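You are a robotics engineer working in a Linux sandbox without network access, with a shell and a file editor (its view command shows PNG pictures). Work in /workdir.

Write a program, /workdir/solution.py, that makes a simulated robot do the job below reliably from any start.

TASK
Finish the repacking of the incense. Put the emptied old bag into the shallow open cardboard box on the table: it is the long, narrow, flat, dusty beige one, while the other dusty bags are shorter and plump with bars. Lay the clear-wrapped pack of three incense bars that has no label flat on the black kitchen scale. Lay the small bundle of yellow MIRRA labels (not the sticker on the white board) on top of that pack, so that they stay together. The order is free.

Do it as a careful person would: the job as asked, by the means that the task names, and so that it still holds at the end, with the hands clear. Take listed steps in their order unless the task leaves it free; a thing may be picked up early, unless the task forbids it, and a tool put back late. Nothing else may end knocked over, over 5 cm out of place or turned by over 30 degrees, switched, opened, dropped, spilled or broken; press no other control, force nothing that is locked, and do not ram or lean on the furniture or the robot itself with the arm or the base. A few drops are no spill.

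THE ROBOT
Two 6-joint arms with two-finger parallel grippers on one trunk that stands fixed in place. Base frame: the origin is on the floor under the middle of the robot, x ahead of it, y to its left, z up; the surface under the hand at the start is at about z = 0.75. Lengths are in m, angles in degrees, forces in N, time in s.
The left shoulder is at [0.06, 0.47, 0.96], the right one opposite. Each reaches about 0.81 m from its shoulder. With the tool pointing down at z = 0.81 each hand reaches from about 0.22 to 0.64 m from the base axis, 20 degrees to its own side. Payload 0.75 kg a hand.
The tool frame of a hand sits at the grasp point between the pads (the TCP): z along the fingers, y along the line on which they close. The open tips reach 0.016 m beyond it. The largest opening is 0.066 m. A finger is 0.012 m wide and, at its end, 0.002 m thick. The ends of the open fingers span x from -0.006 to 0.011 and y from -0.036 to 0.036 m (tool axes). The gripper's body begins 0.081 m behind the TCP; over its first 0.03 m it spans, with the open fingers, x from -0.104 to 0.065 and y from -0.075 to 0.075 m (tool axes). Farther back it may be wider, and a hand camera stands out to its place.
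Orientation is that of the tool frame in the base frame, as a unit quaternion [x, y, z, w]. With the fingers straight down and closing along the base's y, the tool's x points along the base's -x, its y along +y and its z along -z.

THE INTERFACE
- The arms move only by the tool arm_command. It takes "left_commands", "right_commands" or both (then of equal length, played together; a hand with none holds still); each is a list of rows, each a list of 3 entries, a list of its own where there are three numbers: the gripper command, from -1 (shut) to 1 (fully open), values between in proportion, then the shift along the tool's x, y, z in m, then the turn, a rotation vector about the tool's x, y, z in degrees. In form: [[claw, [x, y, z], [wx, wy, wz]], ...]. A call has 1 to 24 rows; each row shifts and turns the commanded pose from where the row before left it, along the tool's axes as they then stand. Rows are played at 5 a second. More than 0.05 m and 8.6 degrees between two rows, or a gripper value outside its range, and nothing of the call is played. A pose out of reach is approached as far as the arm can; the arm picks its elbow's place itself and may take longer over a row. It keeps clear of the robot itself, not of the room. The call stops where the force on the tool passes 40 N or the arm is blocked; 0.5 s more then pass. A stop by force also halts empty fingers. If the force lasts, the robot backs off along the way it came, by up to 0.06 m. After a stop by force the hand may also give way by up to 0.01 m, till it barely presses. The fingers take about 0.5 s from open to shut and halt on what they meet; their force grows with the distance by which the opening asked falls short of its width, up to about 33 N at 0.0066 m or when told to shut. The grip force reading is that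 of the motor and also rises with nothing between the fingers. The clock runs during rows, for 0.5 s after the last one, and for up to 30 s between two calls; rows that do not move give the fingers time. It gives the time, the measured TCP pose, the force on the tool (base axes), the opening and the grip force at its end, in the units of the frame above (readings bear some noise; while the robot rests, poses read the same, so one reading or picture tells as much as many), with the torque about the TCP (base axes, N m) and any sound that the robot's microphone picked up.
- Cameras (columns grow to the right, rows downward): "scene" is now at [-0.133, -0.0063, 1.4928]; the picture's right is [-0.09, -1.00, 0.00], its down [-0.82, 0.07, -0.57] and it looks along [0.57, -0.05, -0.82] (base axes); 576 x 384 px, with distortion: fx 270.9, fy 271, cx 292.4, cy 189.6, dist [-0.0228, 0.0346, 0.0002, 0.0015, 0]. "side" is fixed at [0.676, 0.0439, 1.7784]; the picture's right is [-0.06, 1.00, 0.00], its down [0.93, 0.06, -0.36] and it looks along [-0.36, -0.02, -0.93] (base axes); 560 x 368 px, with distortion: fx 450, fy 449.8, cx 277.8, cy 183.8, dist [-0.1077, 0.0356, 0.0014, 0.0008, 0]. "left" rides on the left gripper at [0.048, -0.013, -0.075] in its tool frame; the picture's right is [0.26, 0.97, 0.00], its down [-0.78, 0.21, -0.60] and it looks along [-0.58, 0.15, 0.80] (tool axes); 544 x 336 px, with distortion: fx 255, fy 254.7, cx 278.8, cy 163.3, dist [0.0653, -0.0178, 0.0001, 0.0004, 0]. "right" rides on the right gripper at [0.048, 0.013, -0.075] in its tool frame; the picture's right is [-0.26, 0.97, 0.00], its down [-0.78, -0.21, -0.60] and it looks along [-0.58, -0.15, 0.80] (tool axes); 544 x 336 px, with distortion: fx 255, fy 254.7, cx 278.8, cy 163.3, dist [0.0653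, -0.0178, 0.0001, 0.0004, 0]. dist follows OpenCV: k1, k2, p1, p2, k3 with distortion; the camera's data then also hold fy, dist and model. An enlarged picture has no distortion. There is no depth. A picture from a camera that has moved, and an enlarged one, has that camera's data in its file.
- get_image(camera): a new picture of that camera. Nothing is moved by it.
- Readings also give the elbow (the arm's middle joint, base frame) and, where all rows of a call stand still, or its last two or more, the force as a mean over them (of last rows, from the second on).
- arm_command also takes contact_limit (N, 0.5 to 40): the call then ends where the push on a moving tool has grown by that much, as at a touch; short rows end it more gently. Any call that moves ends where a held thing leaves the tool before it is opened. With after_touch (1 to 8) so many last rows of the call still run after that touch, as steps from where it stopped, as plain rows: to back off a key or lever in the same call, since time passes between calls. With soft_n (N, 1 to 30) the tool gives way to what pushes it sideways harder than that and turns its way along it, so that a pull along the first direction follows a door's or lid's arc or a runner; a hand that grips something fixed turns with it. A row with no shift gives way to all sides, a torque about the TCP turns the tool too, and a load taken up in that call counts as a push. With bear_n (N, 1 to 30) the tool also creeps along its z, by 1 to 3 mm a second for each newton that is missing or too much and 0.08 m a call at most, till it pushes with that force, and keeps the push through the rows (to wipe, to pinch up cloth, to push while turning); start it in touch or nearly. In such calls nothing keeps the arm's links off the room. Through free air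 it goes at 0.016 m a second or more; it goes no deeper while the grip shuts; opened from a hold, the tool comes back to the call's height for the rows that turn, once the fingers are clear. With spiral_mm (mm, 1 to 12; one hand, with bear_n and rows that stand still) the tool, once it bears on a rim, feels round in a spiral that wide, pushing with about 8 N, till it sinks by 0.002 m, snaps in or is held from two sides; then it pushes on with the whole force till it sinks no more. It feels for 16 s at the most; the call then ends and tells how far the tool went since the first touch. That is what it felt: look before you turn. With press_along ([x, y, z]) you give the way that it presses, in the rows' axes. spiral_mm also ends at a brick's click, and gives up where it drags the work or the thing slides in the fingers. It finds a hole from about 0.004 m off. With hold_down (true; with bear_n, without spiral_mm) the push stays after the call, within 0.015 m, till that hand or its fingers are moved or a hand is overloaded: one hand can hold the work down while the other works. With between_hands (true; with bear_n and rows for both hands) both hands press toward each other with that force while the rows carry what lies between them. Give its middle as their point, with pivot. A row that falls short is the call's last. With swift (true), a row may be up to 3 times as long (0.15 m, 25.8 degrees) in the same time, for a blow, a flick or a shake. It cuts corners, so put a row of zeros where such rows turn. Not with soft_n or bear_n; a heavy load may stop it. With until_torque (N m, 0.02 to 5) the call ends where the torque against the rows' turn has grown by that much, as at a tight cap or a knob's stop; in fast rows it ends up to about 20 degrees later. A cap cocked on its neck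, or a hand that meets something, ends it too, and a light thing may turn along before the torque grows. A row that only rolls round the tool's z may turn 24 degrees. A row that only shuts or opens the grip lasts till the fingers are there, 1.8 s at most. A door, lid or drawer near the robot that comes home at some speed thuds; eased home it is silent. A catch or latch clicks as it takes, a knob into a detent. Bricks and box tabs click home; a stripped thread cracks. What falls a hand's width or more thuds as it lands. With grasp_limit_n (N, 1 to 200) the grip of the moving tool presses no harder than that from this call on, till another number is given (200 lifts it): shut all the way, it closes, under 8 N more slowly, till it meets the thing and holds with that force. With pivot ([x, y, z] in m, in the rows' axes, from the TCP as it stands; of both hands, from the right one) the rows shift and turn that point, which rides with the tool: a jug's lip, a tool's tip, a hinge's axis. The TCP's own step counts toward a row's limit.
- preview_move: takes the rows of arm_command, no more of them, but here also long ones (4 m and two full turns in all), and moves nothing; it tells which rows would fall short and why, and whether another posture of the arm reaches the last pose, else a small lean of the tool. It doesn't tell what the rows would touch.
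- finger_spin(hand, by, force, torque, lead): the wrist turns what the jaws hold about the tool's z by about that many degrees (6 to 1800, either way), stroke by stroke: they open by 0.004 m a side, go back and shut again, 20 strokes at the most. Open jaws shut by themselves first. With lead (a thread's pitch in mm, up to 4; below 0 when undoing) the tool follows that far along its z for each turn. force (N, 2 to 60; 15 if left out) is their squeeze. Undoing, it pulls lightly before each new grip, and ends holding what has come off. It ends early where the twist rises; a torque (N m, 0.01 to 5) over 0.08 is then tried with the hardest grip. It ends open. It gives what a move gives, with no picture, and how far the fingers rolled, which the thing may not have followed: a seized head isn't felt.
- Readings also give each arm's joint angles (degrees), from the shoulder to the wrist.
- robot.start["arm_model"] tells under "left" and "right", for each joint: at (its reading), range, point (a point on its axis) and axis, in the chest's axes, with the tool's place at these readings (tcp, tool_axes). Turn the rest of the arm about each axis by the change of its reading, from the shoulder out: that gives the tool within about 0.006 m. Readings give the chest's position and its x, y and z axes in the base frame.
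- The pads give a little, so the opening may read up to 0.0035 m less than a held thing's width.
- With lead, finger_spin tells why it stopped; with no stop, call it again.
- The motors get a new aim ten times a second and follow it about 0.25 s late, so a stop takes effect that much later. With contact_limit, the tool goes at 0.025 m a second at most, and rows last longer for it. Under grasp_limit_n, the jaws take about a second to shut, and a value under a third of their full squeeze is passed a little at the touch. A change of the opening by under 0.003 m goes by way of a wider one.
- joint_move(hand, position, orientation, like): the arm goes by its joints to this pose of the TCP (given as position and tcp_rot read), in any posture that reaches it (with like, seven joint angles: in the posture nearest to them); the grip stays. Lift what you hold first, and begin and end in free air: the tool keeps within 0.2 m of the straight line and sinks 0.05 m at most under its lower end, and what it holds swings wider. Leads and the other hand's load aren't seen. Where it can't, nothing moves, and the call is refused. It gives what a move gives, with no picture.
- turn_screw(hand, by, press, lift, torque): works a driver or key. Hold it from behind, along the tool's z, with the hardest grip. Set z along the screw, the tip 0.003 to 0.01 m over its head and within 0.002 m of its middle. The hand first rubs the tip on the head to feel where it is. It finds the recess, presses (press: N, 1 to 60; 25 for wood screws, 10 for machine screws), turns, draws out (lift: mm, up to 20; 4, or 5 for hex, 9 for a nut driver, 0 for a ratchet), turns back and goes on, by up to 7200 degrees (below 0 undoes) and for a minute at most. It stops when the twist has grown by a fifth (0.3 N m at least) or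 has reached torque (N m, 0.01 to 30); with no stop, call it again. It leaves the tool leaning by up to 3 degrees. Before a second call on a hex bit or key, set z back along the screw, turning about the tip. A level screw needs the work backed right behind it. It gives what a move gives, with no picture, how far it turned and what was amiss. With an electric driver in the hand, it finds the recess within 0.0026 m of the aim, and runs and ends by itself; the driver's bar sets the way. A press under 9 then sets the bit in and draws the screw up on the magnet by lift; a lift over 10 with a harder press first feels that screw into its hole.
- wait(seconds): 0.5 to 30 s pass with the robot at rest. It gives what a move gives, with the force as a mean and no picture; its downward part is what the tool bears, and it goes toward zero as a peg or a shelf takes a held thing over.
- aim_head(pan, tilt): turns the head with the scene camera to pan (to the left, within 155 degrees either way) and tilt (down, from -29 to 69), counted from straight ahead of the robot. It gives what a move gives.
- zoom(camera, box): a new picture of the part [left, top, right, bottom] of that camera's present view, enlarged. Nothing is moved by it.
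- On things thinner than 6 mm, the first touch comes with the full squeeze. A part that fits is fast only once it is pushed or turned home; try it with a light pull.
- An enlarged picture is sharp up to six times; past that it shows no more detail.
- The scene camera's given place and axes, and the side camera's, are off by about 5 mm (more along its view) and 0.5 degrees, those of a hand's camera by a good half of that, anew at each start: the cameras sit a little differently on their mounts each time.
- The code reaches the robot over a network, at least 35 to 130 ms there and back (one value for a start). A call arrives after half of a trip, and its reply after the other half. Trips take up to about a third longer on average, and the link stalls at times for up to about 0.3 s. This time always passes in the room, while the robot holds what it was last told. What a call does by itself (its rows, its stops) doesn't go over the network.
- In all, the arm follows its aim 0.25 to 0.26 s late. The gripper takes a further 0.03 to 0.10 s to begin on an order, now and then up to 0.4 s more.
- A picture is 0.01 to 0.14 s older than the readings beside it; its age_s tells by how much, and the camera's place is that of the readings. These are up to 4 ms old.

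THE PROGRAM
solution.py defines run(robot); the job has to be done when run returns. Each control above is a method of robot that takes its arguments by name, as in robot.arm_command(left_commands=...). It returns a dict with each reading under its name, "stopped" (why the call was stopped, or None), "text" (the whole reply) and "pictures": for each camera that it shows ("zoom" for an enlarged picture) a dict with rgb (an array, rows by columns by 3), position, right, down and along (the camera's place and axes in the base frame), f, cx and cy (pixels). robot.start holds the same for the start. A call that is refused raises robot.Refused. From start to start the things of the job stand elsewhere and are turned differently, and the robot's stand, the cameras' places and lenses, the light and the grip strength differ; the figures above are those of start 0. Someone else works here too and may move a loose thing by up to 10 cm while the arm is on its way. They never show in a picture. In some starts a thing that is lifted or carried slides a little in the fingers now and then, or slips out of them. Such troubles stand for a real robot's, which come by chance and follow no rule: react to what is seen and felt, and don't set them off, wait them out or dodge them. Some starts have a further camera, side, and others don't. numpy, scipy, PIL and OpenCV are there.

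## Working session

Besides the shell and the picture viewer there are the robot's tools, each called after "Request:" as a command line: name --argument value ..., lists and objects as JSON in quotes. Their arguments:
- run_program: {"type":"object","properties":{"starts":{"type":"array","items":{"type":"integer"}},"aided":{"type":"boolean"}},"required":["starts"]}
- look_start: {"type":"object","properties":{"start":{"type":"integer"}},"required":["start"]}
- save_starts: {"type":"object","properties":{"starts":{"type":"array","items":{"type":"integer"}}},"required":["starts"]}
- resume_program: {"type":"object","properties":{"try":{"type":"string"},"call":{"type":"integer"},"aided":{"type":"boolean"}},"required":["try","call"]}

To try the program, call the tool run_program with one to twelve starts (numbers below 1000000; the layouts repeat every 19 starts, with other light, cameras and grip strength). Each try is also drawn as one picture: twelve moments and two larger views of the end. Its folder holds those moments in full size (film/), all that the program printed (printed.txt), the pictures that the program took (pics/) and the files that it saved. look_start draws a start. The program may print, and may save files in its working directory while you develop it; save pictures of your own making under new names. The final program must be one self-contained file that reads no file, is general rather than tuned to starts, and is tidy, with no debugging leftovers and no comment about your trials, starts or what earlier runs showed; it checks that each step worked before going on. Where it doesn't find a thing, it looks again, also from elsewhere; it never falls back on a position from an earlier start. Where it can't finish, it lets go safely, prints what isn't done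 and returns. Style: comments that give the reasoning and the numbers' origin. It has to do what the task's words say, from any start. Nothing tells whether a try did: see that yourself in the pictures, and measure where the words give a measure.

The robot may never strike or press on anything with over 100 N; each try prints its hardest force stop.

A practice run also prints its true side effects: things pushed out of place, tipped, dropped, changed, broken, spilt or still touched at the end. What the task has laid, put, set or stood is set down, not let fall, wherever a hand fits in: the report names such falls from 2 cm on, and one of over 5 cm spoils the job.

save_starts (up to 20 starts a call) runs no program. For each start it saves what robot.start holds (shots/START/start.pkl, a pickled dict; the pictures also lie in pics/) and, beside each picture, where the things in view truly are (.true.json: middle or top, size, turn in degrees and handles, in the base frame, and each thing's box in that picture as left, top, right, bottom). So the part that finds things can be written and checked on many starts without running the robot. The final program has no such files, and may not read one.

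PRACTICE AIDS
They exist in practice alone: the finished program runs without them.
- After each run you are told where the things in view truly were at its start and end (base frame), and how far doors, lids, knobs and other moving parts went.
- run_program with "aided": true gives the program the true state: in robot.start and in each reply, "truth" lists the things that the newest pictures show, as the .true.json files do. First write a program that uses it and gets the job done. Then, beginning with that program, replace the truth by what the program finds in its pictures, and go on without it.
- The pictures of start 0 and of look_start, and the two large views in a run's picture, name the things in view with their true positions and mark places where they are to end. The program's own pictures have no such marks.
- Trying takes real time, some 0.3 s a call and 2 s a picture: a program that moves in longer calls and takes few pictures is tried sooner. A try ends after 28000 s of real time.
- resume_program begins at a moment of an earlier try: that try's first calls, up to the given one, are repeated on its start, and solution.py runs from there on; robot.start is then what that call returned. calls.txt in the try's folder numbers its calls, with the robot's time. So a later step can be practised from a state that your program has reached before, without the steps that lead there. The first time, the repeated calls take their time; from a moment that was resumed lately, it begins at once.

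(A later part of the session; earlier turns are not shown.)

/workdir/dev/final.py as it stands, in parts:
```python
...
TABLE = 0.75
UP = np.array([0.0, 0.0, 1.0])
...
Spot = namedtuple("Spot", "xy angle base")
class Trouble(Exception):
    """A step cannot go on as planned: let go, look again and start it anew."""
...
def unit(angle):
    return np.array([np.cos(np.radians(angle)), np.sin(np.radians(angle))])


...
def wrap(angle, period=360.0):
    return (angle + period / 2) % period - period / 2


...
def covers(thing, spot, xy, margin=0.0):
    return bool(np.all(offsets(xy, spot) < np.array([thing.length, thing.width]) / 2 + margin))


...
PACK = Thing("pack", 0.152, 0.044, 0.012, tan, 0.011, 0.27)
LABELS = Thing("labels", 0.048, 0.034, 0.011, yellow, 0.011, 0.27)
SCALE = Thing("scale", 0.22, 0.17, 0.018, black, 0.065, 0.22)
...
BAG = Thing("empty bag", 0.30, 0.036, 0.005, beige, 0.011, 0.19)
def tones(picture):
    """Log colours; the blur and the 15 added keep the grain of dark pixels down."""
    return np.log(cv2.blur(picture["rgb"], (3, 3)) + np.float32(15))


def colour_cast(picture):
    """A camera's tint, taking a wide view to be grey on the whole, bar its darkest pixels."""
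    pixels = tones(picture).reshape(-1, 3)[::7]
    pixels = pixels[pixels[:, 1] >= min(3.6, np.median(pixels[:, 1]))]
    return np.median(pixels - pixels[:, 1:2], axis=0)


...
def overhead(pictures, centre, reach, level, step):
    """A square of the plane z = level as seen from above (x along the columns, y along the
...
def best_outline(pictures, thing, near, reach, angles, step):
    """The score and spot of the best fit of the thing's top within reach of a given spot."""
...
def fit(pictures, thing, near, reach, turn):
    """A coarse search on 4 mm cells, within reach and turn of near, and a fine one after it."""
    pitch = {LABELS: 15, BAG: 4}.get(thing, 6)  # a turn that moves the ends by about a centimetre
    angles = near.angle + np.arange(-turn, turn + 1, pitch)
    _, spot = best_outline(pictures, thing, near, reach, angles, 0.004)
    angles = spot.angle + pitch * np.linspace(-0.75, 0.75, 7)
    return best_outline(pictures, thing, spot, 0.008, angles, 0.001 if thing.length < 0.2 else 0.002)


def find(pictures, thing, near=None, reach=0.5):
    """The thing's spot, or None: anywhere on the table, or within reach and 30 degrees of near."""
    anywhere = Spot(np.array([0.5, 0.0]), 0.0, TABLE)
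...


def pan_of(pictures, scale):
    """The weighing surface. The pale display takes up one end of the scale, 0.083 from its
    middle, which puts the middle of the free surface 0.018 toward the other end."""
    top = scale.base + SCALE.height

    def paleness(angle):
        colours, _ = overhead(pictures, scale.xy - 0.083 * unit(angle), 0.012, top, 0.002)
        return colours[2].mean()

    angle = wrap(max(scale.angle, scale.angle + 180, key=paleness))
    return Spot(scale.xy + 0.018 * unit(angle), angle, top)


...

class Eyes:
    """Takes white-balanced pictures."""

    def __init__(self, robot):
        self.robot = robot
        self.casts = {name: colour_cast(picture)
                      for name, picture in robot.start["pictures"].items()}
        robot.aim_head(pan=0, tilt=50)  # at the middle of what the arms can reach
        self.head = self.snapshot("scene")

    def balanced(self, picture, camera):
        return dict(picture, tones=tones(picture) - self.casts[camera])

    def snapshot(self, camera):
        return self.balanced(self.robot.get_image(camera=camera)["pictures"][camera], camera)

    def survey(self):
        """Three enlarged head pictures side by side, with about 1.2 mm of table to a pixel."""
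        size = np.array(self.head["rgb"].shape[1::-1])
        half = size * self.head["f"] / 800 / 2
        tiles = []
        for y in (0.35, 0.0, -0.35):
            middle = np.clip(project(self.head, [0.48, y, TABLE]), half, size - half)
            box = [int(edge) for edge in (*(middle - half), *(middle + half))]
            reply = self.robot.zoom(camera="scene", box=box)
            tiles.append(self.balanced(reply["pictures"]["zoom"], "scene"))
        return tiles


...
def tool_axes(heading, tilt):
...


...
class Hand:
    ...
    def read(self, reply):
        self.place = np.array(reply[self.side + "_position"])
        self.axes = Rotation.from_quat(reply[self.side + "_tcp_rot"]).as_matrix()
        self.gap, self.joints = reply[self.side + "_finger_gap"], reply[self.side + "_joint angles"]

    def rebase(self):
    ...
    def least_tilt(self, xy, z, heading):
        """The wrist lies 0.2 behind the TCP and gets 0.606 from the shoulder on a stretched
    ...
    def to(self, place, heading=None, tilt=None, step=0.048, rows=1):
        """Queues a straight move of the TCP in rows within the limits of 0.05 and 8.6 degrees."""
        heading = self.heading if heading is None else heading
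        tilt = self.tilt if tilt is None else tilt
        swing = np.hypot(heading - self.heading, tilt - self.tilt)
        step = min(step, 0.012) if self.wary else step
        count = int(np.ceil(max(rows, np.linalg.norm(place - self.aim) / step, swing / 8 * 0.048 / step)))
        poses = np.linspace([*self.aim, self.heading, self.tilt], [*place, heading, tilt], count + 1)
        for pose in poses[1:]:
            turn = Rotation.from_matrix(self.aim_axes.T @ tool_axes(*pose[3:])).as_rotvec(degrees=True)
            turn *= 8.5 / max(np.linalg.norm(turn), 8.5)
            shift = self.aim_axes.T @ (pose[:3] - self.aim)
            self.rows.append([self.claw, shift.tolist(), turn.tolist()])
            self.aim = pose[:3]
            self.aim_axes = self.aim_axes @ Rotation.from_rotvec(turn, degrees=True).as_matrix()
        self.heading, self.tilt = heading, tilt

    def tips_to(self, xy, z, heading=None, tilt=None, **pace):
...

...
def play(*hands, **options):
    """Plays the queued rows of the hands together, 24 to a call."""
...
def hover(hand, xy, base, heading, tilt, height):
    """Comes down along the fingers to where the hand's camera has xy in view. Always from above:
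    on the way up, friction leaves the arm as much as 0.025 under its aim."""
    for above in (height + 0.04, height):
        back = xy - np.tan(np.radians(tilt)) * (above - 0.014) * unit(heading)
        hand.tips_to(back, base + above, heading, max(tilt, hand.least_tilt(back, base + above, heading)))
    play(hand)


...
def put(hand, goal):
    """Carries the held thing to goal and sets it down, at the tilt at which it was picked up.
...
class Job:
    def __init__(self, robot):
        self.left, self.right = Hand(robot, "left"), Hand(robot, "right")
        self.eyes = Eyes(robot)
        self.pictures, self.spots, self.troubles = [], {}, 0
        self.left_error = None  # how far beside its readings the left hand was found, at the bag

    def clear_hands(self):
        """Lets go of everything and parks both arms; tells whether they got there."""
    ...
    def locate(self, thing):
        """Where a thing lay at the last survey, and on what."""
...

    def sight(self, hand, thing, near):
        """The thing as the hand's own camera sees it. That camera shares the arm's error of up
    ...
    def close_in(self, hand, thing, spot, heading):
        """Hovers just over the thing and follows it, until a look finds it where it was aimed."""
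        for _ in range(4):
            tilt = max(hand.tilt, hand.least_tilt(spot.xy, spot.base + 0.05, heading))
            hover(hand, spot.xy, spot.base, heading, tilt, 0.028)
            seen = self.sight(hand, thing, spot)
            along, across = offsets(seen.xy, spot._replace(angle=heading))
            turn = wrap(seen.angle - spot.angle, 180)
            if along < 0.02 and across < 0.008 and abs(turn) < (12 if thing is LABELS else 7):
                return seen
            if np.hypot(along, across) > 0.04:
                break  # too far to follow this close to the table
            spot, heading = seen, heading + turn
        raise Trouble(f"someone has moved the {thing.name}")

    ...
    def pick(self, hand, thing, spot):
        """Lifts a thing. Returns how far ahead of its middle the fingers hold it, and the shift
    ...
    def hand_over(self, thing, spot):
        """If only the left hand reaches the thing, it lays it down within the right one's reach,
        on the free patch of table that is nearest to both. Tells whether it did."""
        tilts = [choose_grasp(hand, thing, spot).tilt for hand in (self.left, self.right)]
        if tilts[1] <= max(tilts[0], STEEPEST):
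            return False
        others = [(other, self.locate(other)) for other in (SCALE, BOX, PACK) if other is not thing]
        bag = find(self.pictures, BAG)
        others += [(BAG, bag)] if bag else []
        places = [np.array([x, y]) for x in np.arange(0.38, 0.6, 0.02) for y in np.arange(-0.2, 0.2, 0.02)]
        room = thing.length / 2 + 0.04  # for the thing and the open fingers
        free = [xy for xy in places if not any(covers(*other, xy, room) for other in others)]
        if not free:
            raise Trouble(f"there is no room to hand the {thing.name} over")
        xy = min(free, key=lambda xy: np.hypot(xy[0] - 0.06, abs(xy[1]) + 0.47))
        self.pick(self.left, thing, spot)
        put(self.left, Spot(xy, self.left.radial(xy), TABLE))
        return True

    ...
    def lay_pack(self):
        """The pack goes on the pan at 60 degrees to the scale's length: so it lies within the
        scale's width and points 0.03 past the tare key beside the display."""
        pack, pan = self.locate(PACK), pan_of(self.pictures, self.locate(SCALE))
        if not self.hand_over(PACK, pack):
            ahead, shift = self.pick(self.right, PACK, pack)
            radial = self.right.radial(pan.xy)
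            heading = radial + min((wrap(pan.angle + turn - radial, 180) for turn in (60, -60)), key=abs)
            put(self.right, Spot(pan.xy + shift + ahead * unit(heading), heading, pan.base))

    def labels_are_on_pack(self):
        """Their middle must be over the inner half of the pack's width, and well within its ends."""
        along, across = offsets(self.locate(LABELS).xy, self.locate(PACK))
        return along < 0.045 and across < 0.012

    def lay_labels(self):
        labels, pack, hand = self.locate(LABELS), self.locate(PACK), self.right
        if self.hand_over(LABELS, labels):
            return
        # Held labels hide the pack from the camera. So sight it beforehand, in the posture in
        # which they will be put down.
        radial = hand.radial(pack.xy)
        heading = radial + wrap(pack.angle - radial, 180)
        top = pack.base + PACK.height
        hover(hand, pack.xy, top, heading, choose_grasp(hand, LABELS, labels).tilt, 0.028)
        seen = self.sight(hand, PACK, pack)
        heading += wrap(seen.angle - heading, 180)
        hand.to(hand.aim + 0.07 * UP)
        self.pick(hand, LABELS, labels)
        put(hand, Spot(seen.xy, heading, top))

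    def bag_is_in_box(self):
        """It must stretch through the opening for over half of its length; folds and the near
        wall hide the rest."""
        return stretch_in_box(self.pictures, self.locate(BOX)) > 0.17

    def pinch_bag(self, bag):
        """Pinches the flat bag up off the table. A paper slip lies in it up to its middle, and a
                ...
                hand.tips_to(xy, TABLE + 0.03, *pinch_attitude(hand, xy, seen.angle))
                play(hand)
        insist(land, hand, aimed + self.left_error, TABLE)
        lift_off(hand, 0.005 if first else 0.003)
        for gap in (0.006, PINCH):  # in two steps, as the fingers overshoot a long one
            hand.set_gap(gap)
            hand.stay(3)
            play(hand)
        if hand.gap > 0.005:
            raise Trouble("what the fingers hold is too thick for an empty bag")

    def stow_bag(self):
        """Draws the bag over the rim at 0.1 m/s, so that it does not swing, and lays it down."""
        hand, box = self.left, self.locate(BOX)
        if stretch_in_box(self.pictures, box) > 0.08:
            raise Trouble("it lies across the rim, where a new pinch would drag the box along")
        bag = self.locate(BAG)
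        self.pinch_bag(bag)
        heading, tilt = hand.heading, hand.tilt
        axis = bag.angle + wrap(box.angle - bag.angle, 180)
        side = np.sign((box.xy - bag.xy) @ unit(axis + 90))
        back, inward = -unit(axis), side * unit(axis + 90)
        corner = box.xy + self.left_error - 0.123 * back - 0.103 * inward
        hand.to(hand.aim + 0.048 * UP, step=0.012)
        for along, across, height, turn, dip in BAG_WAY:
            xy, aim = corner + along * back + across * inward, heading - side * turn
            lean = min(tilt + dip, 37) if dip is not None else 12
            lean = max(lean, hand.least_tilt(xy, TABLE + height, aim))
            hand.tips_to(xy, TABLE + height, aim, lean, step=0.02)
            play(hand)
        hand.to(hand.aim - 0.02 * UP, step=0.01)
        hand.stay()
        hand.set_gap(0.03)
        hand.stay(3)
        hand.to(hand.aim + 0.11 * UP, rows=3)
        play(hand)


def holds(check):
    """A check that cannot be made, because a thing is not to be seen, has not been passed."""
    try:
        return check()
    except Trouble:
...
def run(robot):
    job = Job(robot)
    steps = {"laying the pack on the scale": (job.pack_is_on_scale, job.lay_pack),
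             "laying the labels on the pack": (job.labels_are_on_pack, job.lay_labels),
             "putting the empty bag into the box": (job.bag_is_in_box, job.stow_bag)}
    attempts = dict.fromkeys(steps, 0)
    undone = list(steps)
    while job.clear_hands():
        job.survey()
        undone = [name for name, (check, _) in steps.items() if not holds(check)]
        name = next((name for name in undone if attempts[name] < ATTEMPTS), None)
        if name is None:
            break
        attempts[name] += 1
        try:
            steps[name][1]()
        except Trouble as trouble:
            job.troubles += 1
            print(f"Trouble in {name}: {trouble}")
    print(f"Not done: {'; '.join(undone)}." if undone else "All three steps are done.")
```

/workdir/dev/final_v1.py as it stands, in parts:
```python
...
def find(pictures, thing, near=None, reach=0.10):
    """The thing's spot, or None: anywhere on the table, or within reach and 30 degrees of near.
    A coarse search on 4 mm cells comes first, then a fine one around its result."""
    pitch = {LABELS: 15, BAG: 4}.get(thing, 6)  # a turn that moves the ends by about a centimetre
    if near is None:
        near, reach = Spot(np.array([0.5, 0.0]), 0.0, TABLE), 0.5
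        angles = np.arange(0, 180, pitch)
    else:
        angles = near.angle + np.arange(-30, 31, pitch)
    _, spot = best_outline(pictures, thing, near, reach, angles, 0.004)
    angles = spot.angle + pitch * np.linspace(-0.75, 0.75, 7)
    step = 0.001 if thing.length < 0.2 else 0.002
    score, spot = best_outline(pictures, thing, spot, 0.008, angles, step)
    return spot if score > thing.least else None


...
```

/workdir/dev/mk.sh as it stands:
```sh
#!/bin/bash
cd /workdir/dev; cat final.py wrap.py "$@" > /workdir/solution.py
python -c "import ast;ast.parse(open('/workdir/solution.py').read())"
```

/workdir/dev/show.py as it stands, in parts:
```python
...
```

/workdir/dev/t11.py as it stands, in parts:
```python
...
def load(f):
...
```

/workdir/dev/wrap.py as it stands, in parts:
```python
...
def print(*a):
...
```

View /workdir/dev/sheet.png

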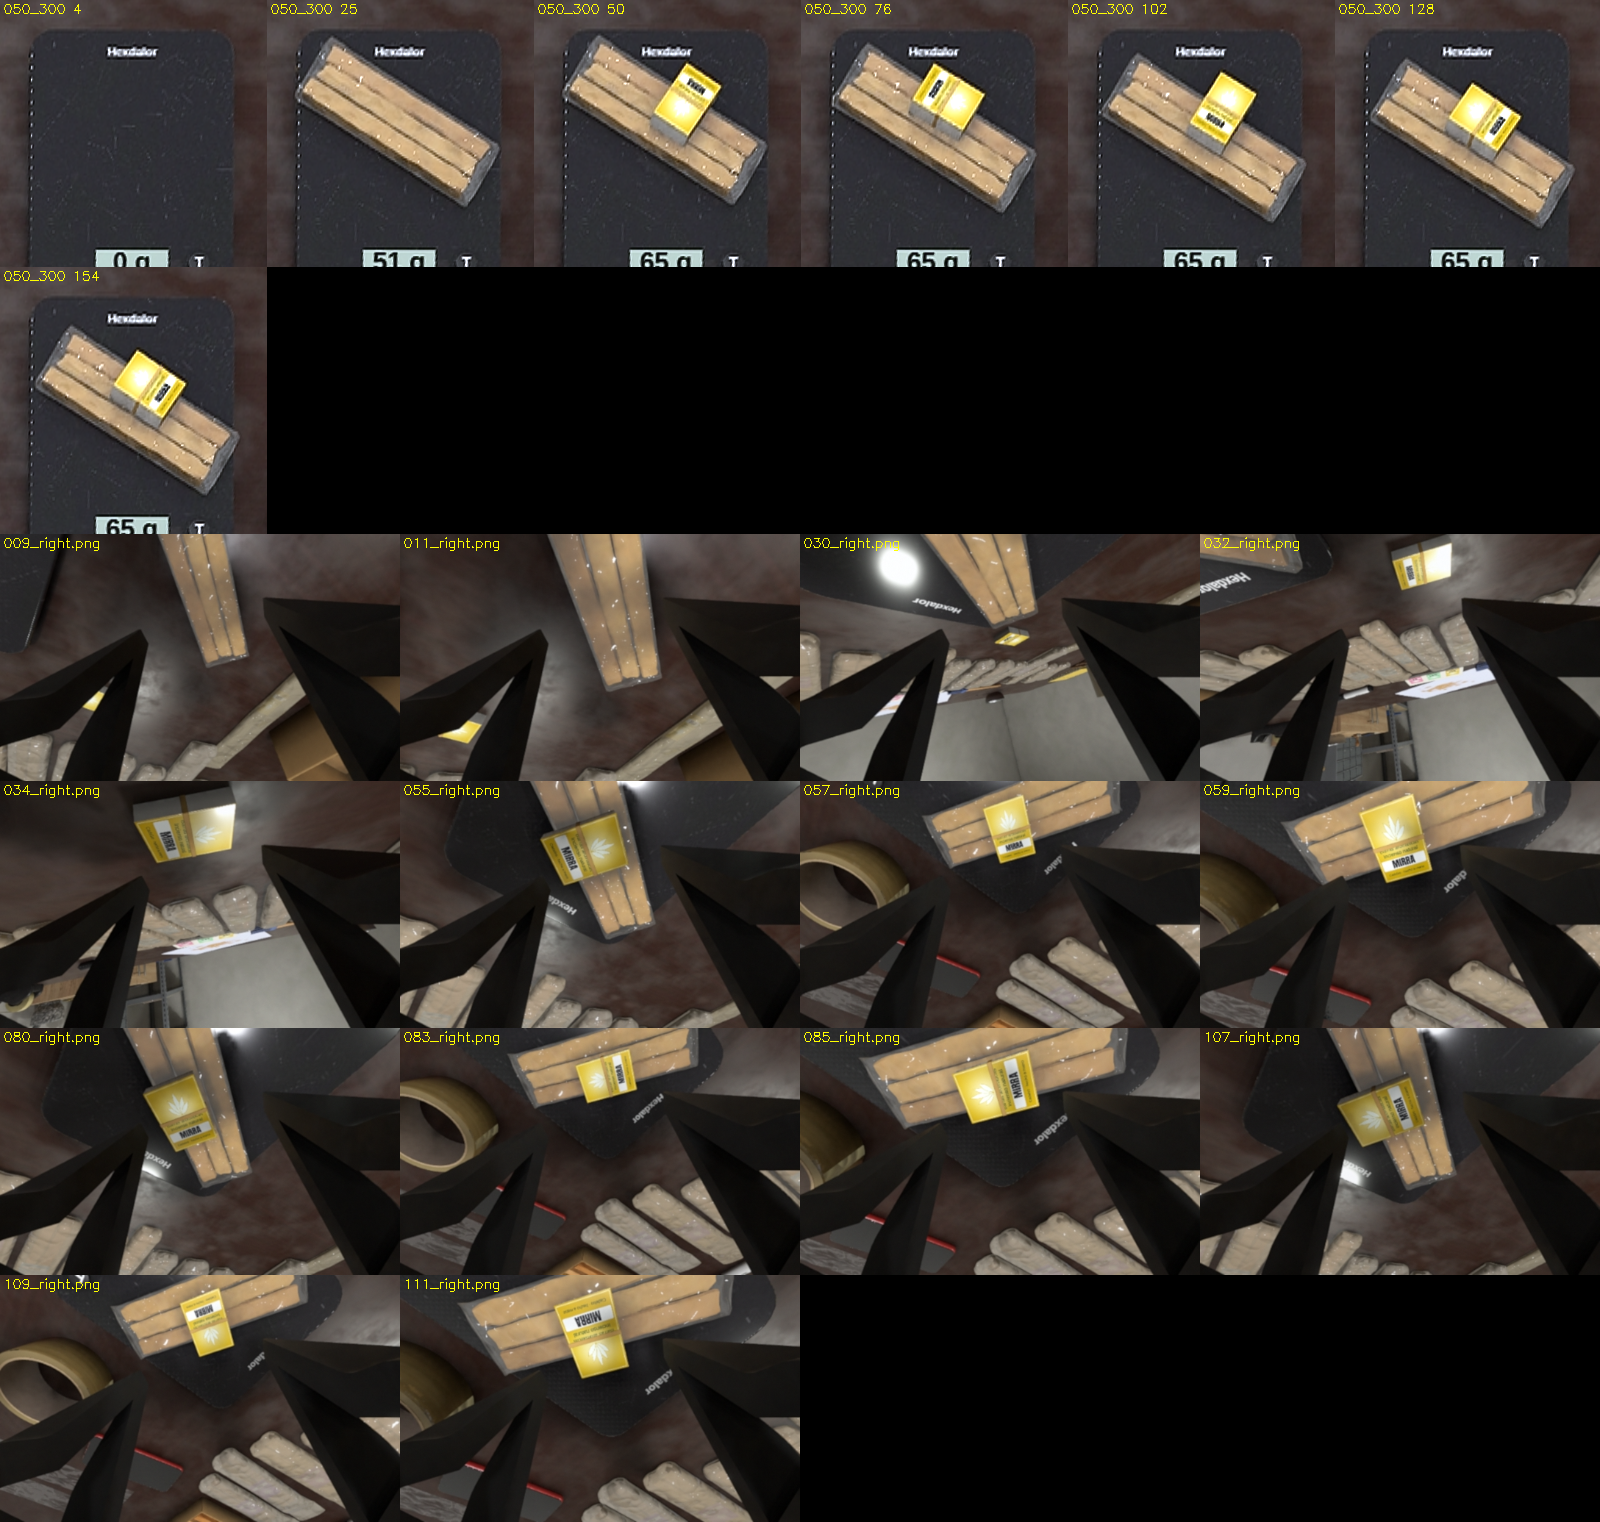

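```bash
cd /workdir/dev; python - <<'E'
s=open('final.py').read()
def rep(a,b):
    global s
    assert s.count(a)==1,(s.count(a),a)
    s=s.replace(a,b)
# line lengths
rep('''    return best_outline(pictures, thing, spot, 0.008, angles, 0.001 if thing.length < 0.2 else 0.002)
''','''    step = 0.001 if thing.length < 0.2 else 0.002
    return best_outline(pictures, thing, spot, 0.008, angles, step)
''')
rep('''        count = int(np.ceil(max(rows, np.linalg.norm(place - self.aim) / step, swing / 8 * 0.048 / step)))
        poses = np.linspace([*self.aim, self.heading, self.tilt], [*place, heading, tilt], count + 1)
        for pose in poses[1:]:
            turn = Rotation.from_matrix(self.aim_axes.T @ tool_axes(*pose[3:])).as_rotvec(degrees=True)
''','''        way = max(np.linalg.norm(place - self.aim), swing / 8 * 0.048)
        count = int(np.ceil(max(rows, way / step)))
        start, end = [*self.aim, self.heading, self.tilt], [*place, heading, tilt]
        for pose in np.linspace(start, end, count + 1)[1:]:
            change = Rotation.from_matrix(self.aim_axes.T @ tool_axes(*pose[3:]))
            turn = change.as_rotvec(degrees=True)
''')
rep('''        hand.tips_to(back, base + above, heading, max(tilt, hand.least_tilt(back, base + above, heading)))
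''','''        lean = max(tilt, hand.least_tilt(back, base + above, heading))
        hand.tips_to(back, base + above, heading, lean)
''')
rep('''        places = [np.array([x, y]) for x in np.arange(0.38, 0.6, 0.02) for y in np.arange(-0.2, 0.2, 0.02)]
''','''        places = np.mgrid[0.38:0.6:0.02, -0.2:0.2:0.02].reshape(2, -1).T
''')
rep('''            heading = radial + min((wrap(pan.angle + turn - radial, 180) for turn in (60, -60)), key=abs)
''','''            turns = [wrap(pan.angle + turn - radial, 180) for turn in (60, -60)]
            heading = radial + min(turns, key=abs)
''')
rep('''"""Their middle must be over the inner half of the pack's width, and well within its ends."""''','''"""Their middle must be over the inner half of the pack's width, well within its ends."""''')
# readings
rep('''        self.gap, self.joints = reply[self.side + "_finger_gap"], reply[self.side + "_joint angles"]
''','''        self.gap, self.grip = reply[self.side + "_finger_gap"], reply[self.side + "_grasp_force"]
        self.joints = reply[self.side + "_joint angles"]
''')
# re-lay
rep('''        seen = self.sight(hand, thing, spot)
        shift = seen.xy - spot.xy
        seen = self.close_in(hand, thing, seen, grasp.heading + wrap(seen.angle - spot.angle, 180))
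''','''        far = self.sight(hand, thing, spot)
        seen = self.close_in(hand, thing, far, grasp.heading + wrap(far.angle - spot.angle, 180))
        shift = (far if thing is PACK else seen).xy - spot.xy  # close by, one end is out of view
''')
rep('''        if self.hand_over(LABELS, labels):
            return
        # Held labels hide the pack from the camera. So sight it beforehand, in the posture in
        # which they will be put down.
        radial = hand.radial(pack.xy)
        heading = radial + wrap(pack.angle - radial, 180)
        top = pack.base + PACK.height
        hover(''','''        top = pack.base + PACK.height
        if self.hand_over(LABELS, labels):
            return
        if covers(PACK, pack, labels.xy):
            # They only lie off its middle; over so short a way the arm's error stays the same.
            ahead, shift = self.pick(hand, LABELS, labels)
            put(hand, Spot(pack.xy + shift + ahead * unit(hand.heading), hand.heading, top))
            return
        # Held labels hide the pack from the camera. So sight it beforehand, in the posture in
        # which they will be put down.
        radial = hand.radial(pack.xy)
        heading = radial + wrap(pack.angle - radial, 180)
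        hover(''')
# pinch check
rep('''        if hand.gap > 0.005:
            raise Trouble("what the fingers hold is too thick for an empty bag")
''','''        if hand.gap > 0.005:
            raise Trouble("what the fingers hold is too thick for an empty bag")
        grip = hand.grip
        hand.to(hand.aim + 0.048 * UP, step=0.012)
        play(hand)
        if max(grip, hand.grip) < 0.4:  # twice the noise of that reading
            raise Trouble("the fingers have missed the film")
''')
rep('''        hand.to(hand.aim + 0.048 * UP, step=0.012)
        for along''','''        for along''')
# report on the full bag
rep('''class Eyes:
''','''def paleness(pictures, xy, level):
    """How light a patch of 0.024 square is; blue tells best against the red-brown table."""
    colours, _ = overhead(pictures, xy, 0.012, level, 0.002)
    return colours[2].mean()


class Eyes:
''')
rep('''    top = scale.base + SCALE.height

    def paleness(angle):
        colours, _ = overhead(pictures, scale.xy - 0.083 * unit(angle), 0.012, top, 0.002)
        return colours[2].mean()

    angle = wrap(max(scale.angle, scale.angle + 180, key=paleness))
''','''    top = scale.base + SCALE.height
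    angle = wrap(max(scale.angle, scale.angle + 180,
                     key=lambda angle: paleness(pictures, scale.xy - 0.083 * unit(angle), top)))
''')
open('final.py','w').write(s)
E
python - <<'E'
import sys,glob,os,numpy as np
sys.path.insert(0,'/workdir/dev')
import final as F
from t11 import load
for d in sorted(glob.glob('/workdir/runs/049_*')+glob.glob('/workdir/runs/050_*')+glob.glob('/workdir/runs/047_*')):
    fs=sorted(glob.glob(d+'/pics/*_zoom.png')); ns=[int(os.path.basename(f)[:3]) for f in fs]
    idx=[i for i in range(len(fs)-2) if ns[i+2]-ns[i]==2]
    if not idx: continue
    cast=F.colour_cast(load(d+'/pics/000_scene.png'))
    P=[[dict(p,tones=F.tones(p)-cast) for p in map(load,fs[i:i+3])] for i in (idx[0],idx[-1])]
    bag=F.find(P[0],F.BAG)
    out=[]
    for a,b in ((0.17,-0.035),(0.2,-0.03),(0.23,-0.03)):
        xy=bag.xy+a*F.unit(bag.angle)+b*F.unit(bag.angle+90)
        out.append([round(float(F.paleness(p,xy,0.76)),2) for p in P])
    print(d[-12:],bag.xy.round(3),round(bag.angle),out)
E
```

```text
047_start110 [0.557 0.107] 6 [[5.0, 5.0], [4.92, 4.92], [4.99, 4.99]]
047_start111 [0.54  0.057] 6 [[5.08, 4.88], [5.03, 4.83], [5.12, 4.78]]
047_start120 [0.495 0.07 ] 7 [[5.03, 5.03], [4.95, 4.96], [5.01, 5.04]]
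047_start126 [0.56  0.211] 6 [[5.04, 4.88], [4.99, 4.8], [5.05, 4.78]]
047_start129 [0.561 0.113] 6 [[5.17, 5.17], [5.12, 5.12], [5.17, 5.17]]
047_start131 [0.504 0.075] 6 [[4.78, 4.79], [4.73, 4.74], [4.8, 4.81]]
047_start149 [0.552 0.064] 6 [[4.98, 4.78], [4.93, 4.72], [5.01, 4.68]]
047_start205 [0.567 0.124] 5 [[5.02, 4.89], [5.03, 4.85], [5.03, 4.83]]
049_start110 [0.557 0.107] 6 [[5.0, 4.83], [4.92, 4.74], [4.97, 4.71]]
049_start111 [0.54  0.057] 6 [[5.08, 4.87], [5.02, 4.82], [5.1, 4.78]]
049_start120 [0.495 0.068] 6 [[5.01, 4.87], [4.96, 4.81], [5.05, 4.77]]
049_start126 [0.56  0.211] 6 [[5.03, 4.88], [4.99, 4.8], [5.05, 4.78]]
049_start131 [0.504 0.075] 6 [[4.78, 4.61], [4.73, 4.54], [4.8, 4.52]]
049_start205 [0.571 0.126] 6 [[5.04, 4.91], [5.02, 4.84], [5.03, 4.82]]
050_start300 [0.558 0.119] 6 [[4.96, 4.83], [4.91, 4.75], [4.96, 4.72]]
050_start301 [0.553 0.072] 6 [[5.09, 4.94], [5.03, 4.88], [5.12, 4.84]]
```

```bash
cd /workdir/dev; python - <<'E'
s=open('final.py').read()
def rep(a,b):
    global s
    assert s.count(a)==1,(s.count(a),a)
    s=s.replace(a,b)
rep('''        self.left_error = None  # how far beside its readings the left hand was found, at the bag
''','''        self.left_error = None  # how far beside its readings the left hand was found, at the bag
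        self.full_bag = None    # the place and paleness of the one that lies on the empty bag
''')
rep('''        bag = self.locate(BAG)
        self.pinch_bag(bag)
        heading, tilt = hand.heading, hand.tilt
        axis = bag.angle + wrap(box.angle - bag.angle, 180)
        side = np.sign((box.xy - bag.xy) @ unit(axis + 90))
        back, inward = -unit(axis), side * unit(axis + 90)
''','''        bag = self.locate(BAG)
        axis = bag.angle + wrap(box.angle - bag.angle, 180)
        side = np.sign((box.xy - bag.xy) @ unit(axis + 90))
        back, inward = -unit(axis), side * unit(axis + 90)
        if self.full_bag is None:
            xy = bag.xy + 0.22 * unit(bag.angle) - 0.03 * inward
            self.full_bag = xy, paleness(self.pictures, xy, TABLE + 0.01)
        self.pinch_bag(bag)
        heading, tilt = hand.heading, hand.tilt
''')
rep('''        hand.to(hand.aim + 0.11 * UP, rows=3)
        play(hand)
''','''        hand.to(hand.aim + 0.11 * UP, rows=3)
        play(hand)

    def full_bag_has_moved(self):
        """Even in the lamp's glare, the bare table is a fifth darker than a bag."""
        xy, before = self.full_bag
        return paleness(self.pictures, xy, TABLE + 0.01) < before - 0.1
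''')
rep('''    print(f"Not done: {'; '.join(undone)}." if undone else "All three steps are done.")''','''    print(f"Not done: {'; '.join(undone)}." if undone else "All three steps are done.")
    if job.full_bag and job.full_bag_has_moved():
        print("Out of place: the full bag that clung to the empty one has been dragged along.")''')
open('final.py','w').write(s)
E
awk 'length>100{print FILENAME": "FNR": "length}' final.py; python -m pyflakes final.py 2>&1 | head; ./mk.sh
```

```text
python3.13: No module named pyflakes
```

Request:
run_program --starts '[300,107,302,303,304,305]' --aided true

```text
start 300: the program ran to its end; ended at 93 s after 76 calls; force stops 0; side effects: none; picture: runs/052_start300/film.png
truly, at the start (base frame, m): empty dusty bag middle [0.554, 0.116, 0.756]; order box top [0.456, 0.272, 0.756], turned -92.0 degrees; unlabelled incense pack middle [0.454, -0.057, 0.756], turned -38.0 degrees; kitchen scale pan top [0.518, -0.25, 0.768], turned -90.0 degrees; bundle of mirra labels middle [0.638, -0.105, 0.755], turned -2.0 degrees; open order box middle [0.456, 0.272, 0.787], turned -92.0 degrees; label slip middle [0.529, 0.115, 0.751], its own corners [[0.505, 0.124, 0.751], [0.506, 0.103, 0.751], [0.554, 0.107, 0.751], [0.552, 0.127, 0.751]], 100% lying open; kitchen scale tare button middle [0.414, -0.305, 0.769], slid to -0.0 (shut 0.0, open 0.002); kitchen scale middle [0.5, -0.25, 0.759], turned -90.0 degrees; packing tape roll middle [0.437, -0.421, 0.774], turned -90.0 degrees; sealed bundle of cellophane bags middle [0.454, 0.471, 0.752], its own corners [[0.344, 0.568, 0.753], [0.312, 0.506, 0.753], [0.564, 0.374, 0.752], [0.597, 0.436, 0.753]], 100% lying open; new cellophane bag middle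 [0.449, 0.477, 0.755]; crumpled empty bag middle [0.509, 0.532, 0.757]
truly, at the end (base frame, m): empty dusty bag middle [0.361, 0.337, 0.796]; order box top [0.427, 0.289, 0.757], turned -88.0 degrees; unlabelled incense pack middle [0.531, -0.245, 0.774], turned -32.0 degrees; kitchen scale pan top [0.518, -0.25, 0.768], turned -90.0 degrees; bundle of mirra labels middle [0.535, -0.255, 0.785], turned 57.0 degrees; label slip middle [0.313, 0.334, 0.78], its own corners [[0.322, 0.347, 0.759], [0.325, 0.326, 0.758], [0.303, 0.322, 0.801], [0.301, 0.342, 0.802]], 55% lying open; packing tape roll middle [0.437, -0.421, 0.774], turned -90.0 degrees; new cellophane bag middle [0.449, 0.481, 0.755]; sealed bundle of cellophane bags middle [0.454, 0.471, 0.752], its own corners [[0.344, 0.568, 0.753], [0.312, 0.506, 0.753], [0.564, 0.375, 0.752], [0.597, 0.437, 0.753]], 100% lying open; open order box middle [0.427, 0.288, 0.788], turned -88.0 degrees; crumpled empty bag middle [0.448, 0.602, 0.762]; crumpled empty bag middle [0.509, 0.532, 0.757]; dusty pino bag middle [0.488, 0.278, 0.764]; pino incense bar middle [0.49, 0.276, 0.763], turned 35.0 degrees; new cellophane bag middle [0.488, -0.625, 0.75]; kitchen scale middle [0.5, -0.25, 0.759], turned -90.0 degrees
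truly, parts that move: kitchen scale tare button slides from 0 (shut) to 2 (open) mm: -0 at the start, -0 to -0 on the way, -0 at the end
All three steps are done.
Out of place: the full bag that clung to the empty one has been dragged along.

start 107: the program ran to its end; ended at 65 s after 56 calls; force stops 0; side effects: none; picture: runs/052_start107/film.png
truly, at the start (base frame, m): empty dusty bag middle [0.554, 0.217, 0.756]; order box top [0.468, 0.376, 0.756], turned -89.0 degrees; unlabelled incense pack middle [0.379, 0.015, 0.756], turned 69.0 degrees; kitchen scale pan top [0.518, -0.15, 0.768], turned -90.0 degrees; bundle of mirra labels middle [0.617, 0.122, 0.755], turned -101.0 degrees; open order box middle [0.468, 0.376, 0.787], turned -89.0 degrees; label slip middle [0.529, 0.215, 0.751], its own corners [[0.505, 0.224, 0.751], [0.506, 0.203, 0.751], [0.554, 0.207, 0.751], [0.552, 0.228, 0.751]], 100% lying open; kitchen scale tare button middle [0.414, -0.205, 0.769], slid to -0.0 (shut 0.0, open 0.002); kitchen scale middle [0.5, -0.15, 0.759], turned -90.0 degrees; packing tape roll middle [0.437, -0.321, 0.774], turned -90.0 degrees
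truly, at the end (base frame, m): empty dusty bag middle [0.554, 0.217, 0.756]; order box top [0.468, 0.376, 0.756], turned -89.0 degrees; unlabelled incense pack middle [0.51, -0.128, 0.774], turned 150.0 degrees; kitchen scale pan top [0.518, -0.15, 0.768], turned -90.0 degrees; bundle of mirra labels middle [0.391, 0.04, 0.755], turned -143.0 degrees; tape strip middle [0.3, 0.185, 0.75], turned -90.0 degrees; kitchen scale middle [0.5, -0.15, 0.759], turned -90.0 degrees; tape strip middle [0.3, 0.236, 0.75], turned -96.0 degrees; label slip middle [0.529, 0.215, 0.751], its own corners [[0.505, 0.224, 0.751], [0.506, 0.203, 0.751], [0.554, 0.207, 0.751], [0.552, 0.228, 0.751]], 100% lying open; kitchen scale tare button middle [0.414, -0.205, 0.769], slid to -0.0 (shut 0.0, open 0.002); open order box middle [0.468, 0.376, 0.787], turned -89.0 degrees; packing tape roll middle [0.437, -0.321, 0.774], turned -90.0 degrees; new cellophane bag middle [0.488, -0.525, 0.75]; pino incense bar middle [0.745, 0.19, 0.756], turned -82.0 degrees; pino incense bar middle [0.74, 0.205, 0.756], turned -82.0 degrees; dusty pino bag middle [0.755, 0.199, 0.757]
truly, parts that move: kitchen scale tare button slides from 0 (shut) to 2 (open) mm: -0 at the start, -0 to -0 on the way, -0 at the end
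Trouble in laying the labels on the pack: the fingers closed to 0.0001, which is not the thing's width
Trouble in laying the labels on the pack: a pose was out of reach
Trouble in drawing the arms back: a pose was out of reach
Trouble in drawing the arms back: a pose was out of reach
Trouble in drawing the arms back: a pose was out of reach
Trouble in drawing the arms back: a pose was out of reach
Not done: laying the labels on the pack; putting the empty bag into the box.

start 302: the program ran to its end; ended at 91 s after 71 calls; force stops 0; side effects: none; picture: runs/052_start302/film.png
truly, at the start (base frame, m): empty dusty bag middle [0.504, 0.066, 0.756]; order box top [0.418, 0.226, 0.756], turned -89.0 degrees; unlabelled incense pack middle [0.373, -0.108, 0.756], turned 0.0 degrees; kitchen scale pan top [0.468, -0.3, 0.768], turned -90.0 degrees; bundle of mirra labels middle [0.626, -0.227, 0.755], turned -9.0 degrees; kitchen scale middle [0.45, -0.3, 0.759], turned -90.0 degrees; kitchen scale tare button middle [0.364, -0.355, 0.769], slid to -0.0 (shut 0.0, open 0.002); open order box middle [0.418, 0.226, 0.787], turned -89.0 degrees; packing tape roll middle [0.387, -0.471, 0.774], turned -90.0 degrees; label slip middle [0.479, 0.065, 0.751], its own corners [[0.455, 0.074, 0.751], [0.456, 0.053, 0.751], [0.504, 0.057, 0.751], [0.502, 0.077, 0.751]], 100% lying open; mobile phone middle [0.525, -0.565, 0.754], turned -82.0 degrees; pino incense bar middle [0.73, -0.378, 0.756], turned -87.0 degrees; pino incense bar middle [0.709, -0.45, 0.756], turned -92.0 degrees; pino incense bar middle [0.733, -0.395, 0.756], turned -87.0 degrees; sealed bundle of cellophane bags middle [0.404, 0.421, 0.752], its own corners [[0.294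, 0.518, 0.753], [0.262, 0.456, 0.753], [0.514, 0.324, 0.752], [0.547, 0.387, 0.753]], 100% lying open; wide copal incense bar middle [0.743, -0.224, 0.756], turned -83.0 degrees
truly, at the end (base frame, m): empty dusty bag middle [0.358, 0.265, 0.782]; order box top [0.414, 0.231, 0.756], turned -87.0 degrees; unlabelled incense pack middle [0.485, -0.3, 0.774], turned -30.0 degrees; kitchen scale pan top [0.468, -0.3, 0.768], turned -90.0 degrees; bundle of mirra labels middle [0.488, -0.302, 0.785], turned 61.0 degrees; packing tape roll middle [0.387, -0.471, 0.774], turned -90.0 degrees; kitchen scale tare button middle [0.364, -0.355, 0.769], slid to -0.0 (shut 0.0, open 0.002); new cellophane bag middle [0.399, 0.428, 0.756]; sealed bundle of cellophane bags middle [0.404, 0.421, 0.752], its own corners [[0.294, 0.518, 0.753], [0.262, 0.456, 0.753], [0.514, 0.325, 0.752], [0.547, 0.387, 0.753]], 100% lying open; crumpled empty bag middle [0.398, 0.552, 0.762]; crumpled empty bag middle [0.459, 0.482, 0.757]; kitchen scale middle [0.45, -0.3, 0.759], turned -90.0 degrees; open order box middle [0.414, 0.231, 0.787], turned -87.0 degrees; label slip middle [0.385, 0.211, 0.761], its own corners [[0.409, 0.201, 0.763], [0.394, 0.186, 0.766], [0.36, 0.22, 0.758], [0.375, 0.235, 0.757]], 100% lying open; pino incense bar middle [0.461, 0.224, 0.779], turned 71.0 degrees; dusty pino bag middle [0.457, 0.226, 0.774]
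truly, parts that move: kitchen scale tare button slides from 0 (shut) to 2 (open) mm: -0 at the start, -0 to -0 on the way, -0 at the end
All three steps are done.
Out of place: the full bag that clung to the empty one has been dragged along.

start 303: the program ran to its end; ended at 101 s after 83 calls; force stops 0; side effects: none; picture: runs/052_start303/film.png
truly, at the start (base frame, m): empty dusty bag middle [0.504, 0.066, 0.756]; order box top [0.418, 0.226, 0.756], turned -89.0 degrees; unlabelled incense pack middle [0.35, -0.104, 0.756], turned 110.0 degrees; kitchen scale pan top [0.468, -0.3, 0.768], turned -90.0 degrees; bundle of mirra labels middle [0.619, -0.182, 0.755], turned 106.0 degrees; kitchen scale tare button middle [0.364, -0.355, 0.769], slid to -0.0 (shut 0.0, open 0.002); kitchen scale middle [0.45, -0.3, 0.759], turned -90.0 degrees; open order box middle [0.418, 0.226, 0.787], turned -89.0 degrees; label slip middle [0.479, 0.065, 0.751], its own corners [[0.455, 0.074, 0.751], [0.456, 0.053, 0.751], [0.504, 0.057, 0.751], [0.502, 0.077, 0.751]], 100% lying open; packing tape roll middle [0.387, -0.471, 0.774], turned -90.0 degrees
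truly, at the end (base frame, m): empty dusty bag middle [0.363, 0.248, 0.777]; order box top [0.412, 0.228, 0.756], turned -89.0 degrees; unlabelled incense pack middle [0.473, -0.299, 0.774], turned 151.0 degrees; kitchen scale pan top [0.468, -0.3, 0.768], turned -90.0 degrees; bundle of mirra labels middle [0.46, -0.316, 0.785], turned 150.0 degrees; packing tape roll middle [0.387, -0.471, 0.774], turned -90.0 degrees; kitchen scale tare button middle [0.364, -0.355, 0.769], slid to -0.0 (shut 0.0, open 0.002); new cellophane bag middle [0.399, 0.427, 0.755]; sealed bundle of cellophane bags middle [0.404, 0.421, 0.752], its own corners [[0.294, 0.518, 0.753], [0.262, 0.456, 0.753], [0.514, 0.324, 0.752], [0.547, 0.386, 0.753]], 100% lying open; crumpled empty bag middle [0.398, 0.552, 0.762]; crumpled empty bag middle [0.459, 0.482, 0.757]; kitchen scale middle [0.45, -0.3, 0.759], turned -90.0 degrees; open order box middle [0.412, 0.227, 0.787], turned -89.0 degrees; mobile phone middle [0.525, -0.565, 0.754], turned -82.0 degrees; dusty pino bag middle [0.454, 0.217, 0.764]; label slip middle [0.403, 0.19, 0.767], its own corners [[0.425, 0.181, 0.756], [0.422, 0.175, 0.776], [0.38, 0.198, 0.777], [0.384, 0.205, 0.757]], 51% lying open
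truly, parts that move: kitchen scale tare button slides from 0 (shut) to 2 (open) mm: -0 at the start, -0 to -0 on the way, -0 at the end
Trouble in laying the pack on the scale: someone has moved the pack
All three steps are done.
Out of place: the full bag that clung to the empty one has been dragged along.

start 304: the program ran to its end; ended at 166 s after 113 calls; force stops 3, the hardest at 40 N; side effects: none; picture: runs/052_start304/film.png
truly, at the start (base frame, m): empty dusty bag middle [0.504, 0.117, 0.756]; order box top [0.418, 0.276, 0.756], turned -89.0 degrees; unlabelled incense pack middle [0.353, -0.04, 0.756], turned 58.0 degrees; kitchen scale pan top [0.468, -0.25, 0.768], turned -90.0 degrees; bundle of mirra labels middle [0.555, -0.006, 0.755], turned 30.0 degrees; open order box middle [0.418, 0.276, 0.787], turned -89.0 degrees; label slip middle [0.479, 0.115, 0.751], its own corners [[0.455, 0.124, 0.751], [0.456, 0.103, 0.751], [0.504, 0.107, 0.751], [0.502, 0.128, 0.751]], 100% lying open; kitchen scale tare button middle [0.364, -0.305, 0.769], slid to -0.0 (shut 0.0, open 0.002); kitchen scale middle [0.45, -0.25, 0.759], turned -90.0 degrees; sealed bundle of cellophane bags middle [0.404, 0.471, 0.752], its own corners [[0.294, 0.568, 0.753], [0.261, 0.506, 0.753], [0.514, 0.375, 0.752], [0.547, 0.437, 0.753]], 100% lying open; new cellophane bag middle [0.399, 0.477, 0.755]; pino incense bar middle [0.69, 0.105, 0.756], turned -82.0 degrees; pino incense bar middle [0.695, 0.09, 0.756], turned -82.0 degrees
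truly, at the end (base frame, m): empty dusty bag middle [0.337, 0.318, 0.787]; order box top [0.415, 0.281, 0.756], turned -87.0 degrees; unlabelled incense pack middle [0.472, -0.243, 0.774], turned 151.0 degrees; kitchen scale pan top [0.468, -0.25, 0.768], turned -90.0 degrees; bundle of mirra labels middle [0.464, -0.253, 0.785], turned 61.0 degrees; packing tape roll middle [0.387, -0.421, 0.774], turned -90.0 degrees; new cellophane bag middle [0.399, 0.478, 0.755]; sealed bundle of cellophane bags middle [0.404, 0.471, 0.752], its own corners [[0.294, 0.568, 0.753], [0.261, 0.506, 0.753], [0.514, 0.375, 0.752], [0.547, 0.437, 0.753]], 100% lying open; kitchen scale tare button middle [0.364, -0.305, 0.769], slid to -0.0 (shut 0.0, open 0.002); label slip middle [0.336, 0.305, 0.763], its own corners [[0.36, 0.315, 0.763], [0.36, 0.295, 0.767], [0.312, 0.294, 0.764], [0.312, 0.314, 0.758]], 100% lying open; crumpled empty bag middle [0.398, 0.603, 0.762]; crumpled empty bag middle [0.459, 0.532, 0.757]; open order box middle [0.415, 0.28, 0.787], turned -87.0 degrees; dusty pino bag middle [0.448, 0.275, 0.775]; pino incense bar middle [0.451, 0.28, 0.773], turned 49.0 degrees; new cellophane bag middle [0.438, -0.625, 0.75]
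truly, parts that move: kitchen scale tare button slides from 0 (shut) to 2 (open) mm: -0 at the start, -0 to -0 on the way, -0 at the end
Trouble in laying the pack on the scale: stopped in row 4 (right hand): the held thing left the tool; the commanded pose is now the measured one
All three steps are done.
Out of place: the full bag that clung to the empty one has been dragged along.

start 305: the program ran to its end; ended at 117 s after 82 calls; force stops 2, the hardest at 40 N; side effects: none; picture: runs/052_start305/film.png
truly, at the start (base frame, m): empty dusty bag middle [0.504, 0.066, 0.756]; order box top [0.418, 0.226, 0.756], turned -89.0 degrees; unlabelled incense pack middle [0.436, -0.121, 0.756], turned 84.0 degrees; kitchen scale pan top [0.468, -0.3, 0.768], turned -90.0 degrees; bundle of mirra labels middle [0.474, 0.001, 0.755], turned 24.0 degrees; open order box middle [0.418, 0.226, 0.787], turned -89.0 degrees; kitchen scale tare button middle [0.364, -0.355, 0.769], slid to -0.0 (shut 0.0, open 0.002); kitchen scale middle [0.45, -0.3, 0.759], turned -90.0 degrees; label slip middle [0.479, 0.065, 0.751], its own corners [[0.455, 0.074, 0.751], [0.456, 0.053, 0.751], [0.504, 0.057, 0.751], [0.502, 0.077, 0.751]], 100% lying open; packing tape roll middle [0.387, -0.471, 0.774], turned -90.0 degrees
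truly, at the end (base frame, m): empty dusty bag middle [0.335, 0.285, 0.793]; order box top [0.414, 0.231, 0.756], turned -87.0 degrees; unlabelled incense pack middle [0.469, -0.297, 0.774], turned 150.0 degrees; kitchen scale pan top [0.467, -0.3, 0.768], turned -90.0 degrees; bundle of mirra labels middle [0.464, -0.304, 0.785], turned 61.0 degrees; packing tape roll middle [0.387, -0.471, 0.774], turned -90.0 degrees; kitchen scale tare button middle [0.363, -0.355, 0.769], slid to -0.0 (shut 0.0, open 0.002); new cellophane bag middle [0.398, 0.429, 0.755]; sealed bundle of cellophane bags middle [0.404, 0.421, 0.752], its own corners [[0.294, 0.518, 0.753], [0.262, 0.456, 0.753], [0.514, 0.325, 0.752], [0.547, 0.387, 0.753]], 100% lying open; crumpled empty bag middle [0.398, 0.552, 0.762]; label slip middle [0.334, 0.297, 0.767], its own corners [[0.354, 0.313, 0.76], [0.359, 0.293, 0.76], [0.315, 0.28, 0.775], [0.31, 0.301, 0.776]], 100% lying open; crumpled empty bag middle [0.459, 0.482, 0.757]; kitchen scale middle [0.449, -0.3, 0.759], turned -90.0 degrees; open order box middle [0.414, 0.231, 0.787], turned -87.0 degrees; pino incense bar middle [0.439, 0.24, 0.771], turned 51.0 degrees; dusty pino bag middle [0.44, 0.231, 0.773]
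truly, parts that move: kitchen scale tare button slides from 0 (shut) to 2 (open) mm: -0 at the start, -0 to -0 on the way, -0 at the end
All three steps are done.
Out of place: the full bag that clung to the empty one has been dragged along.
```

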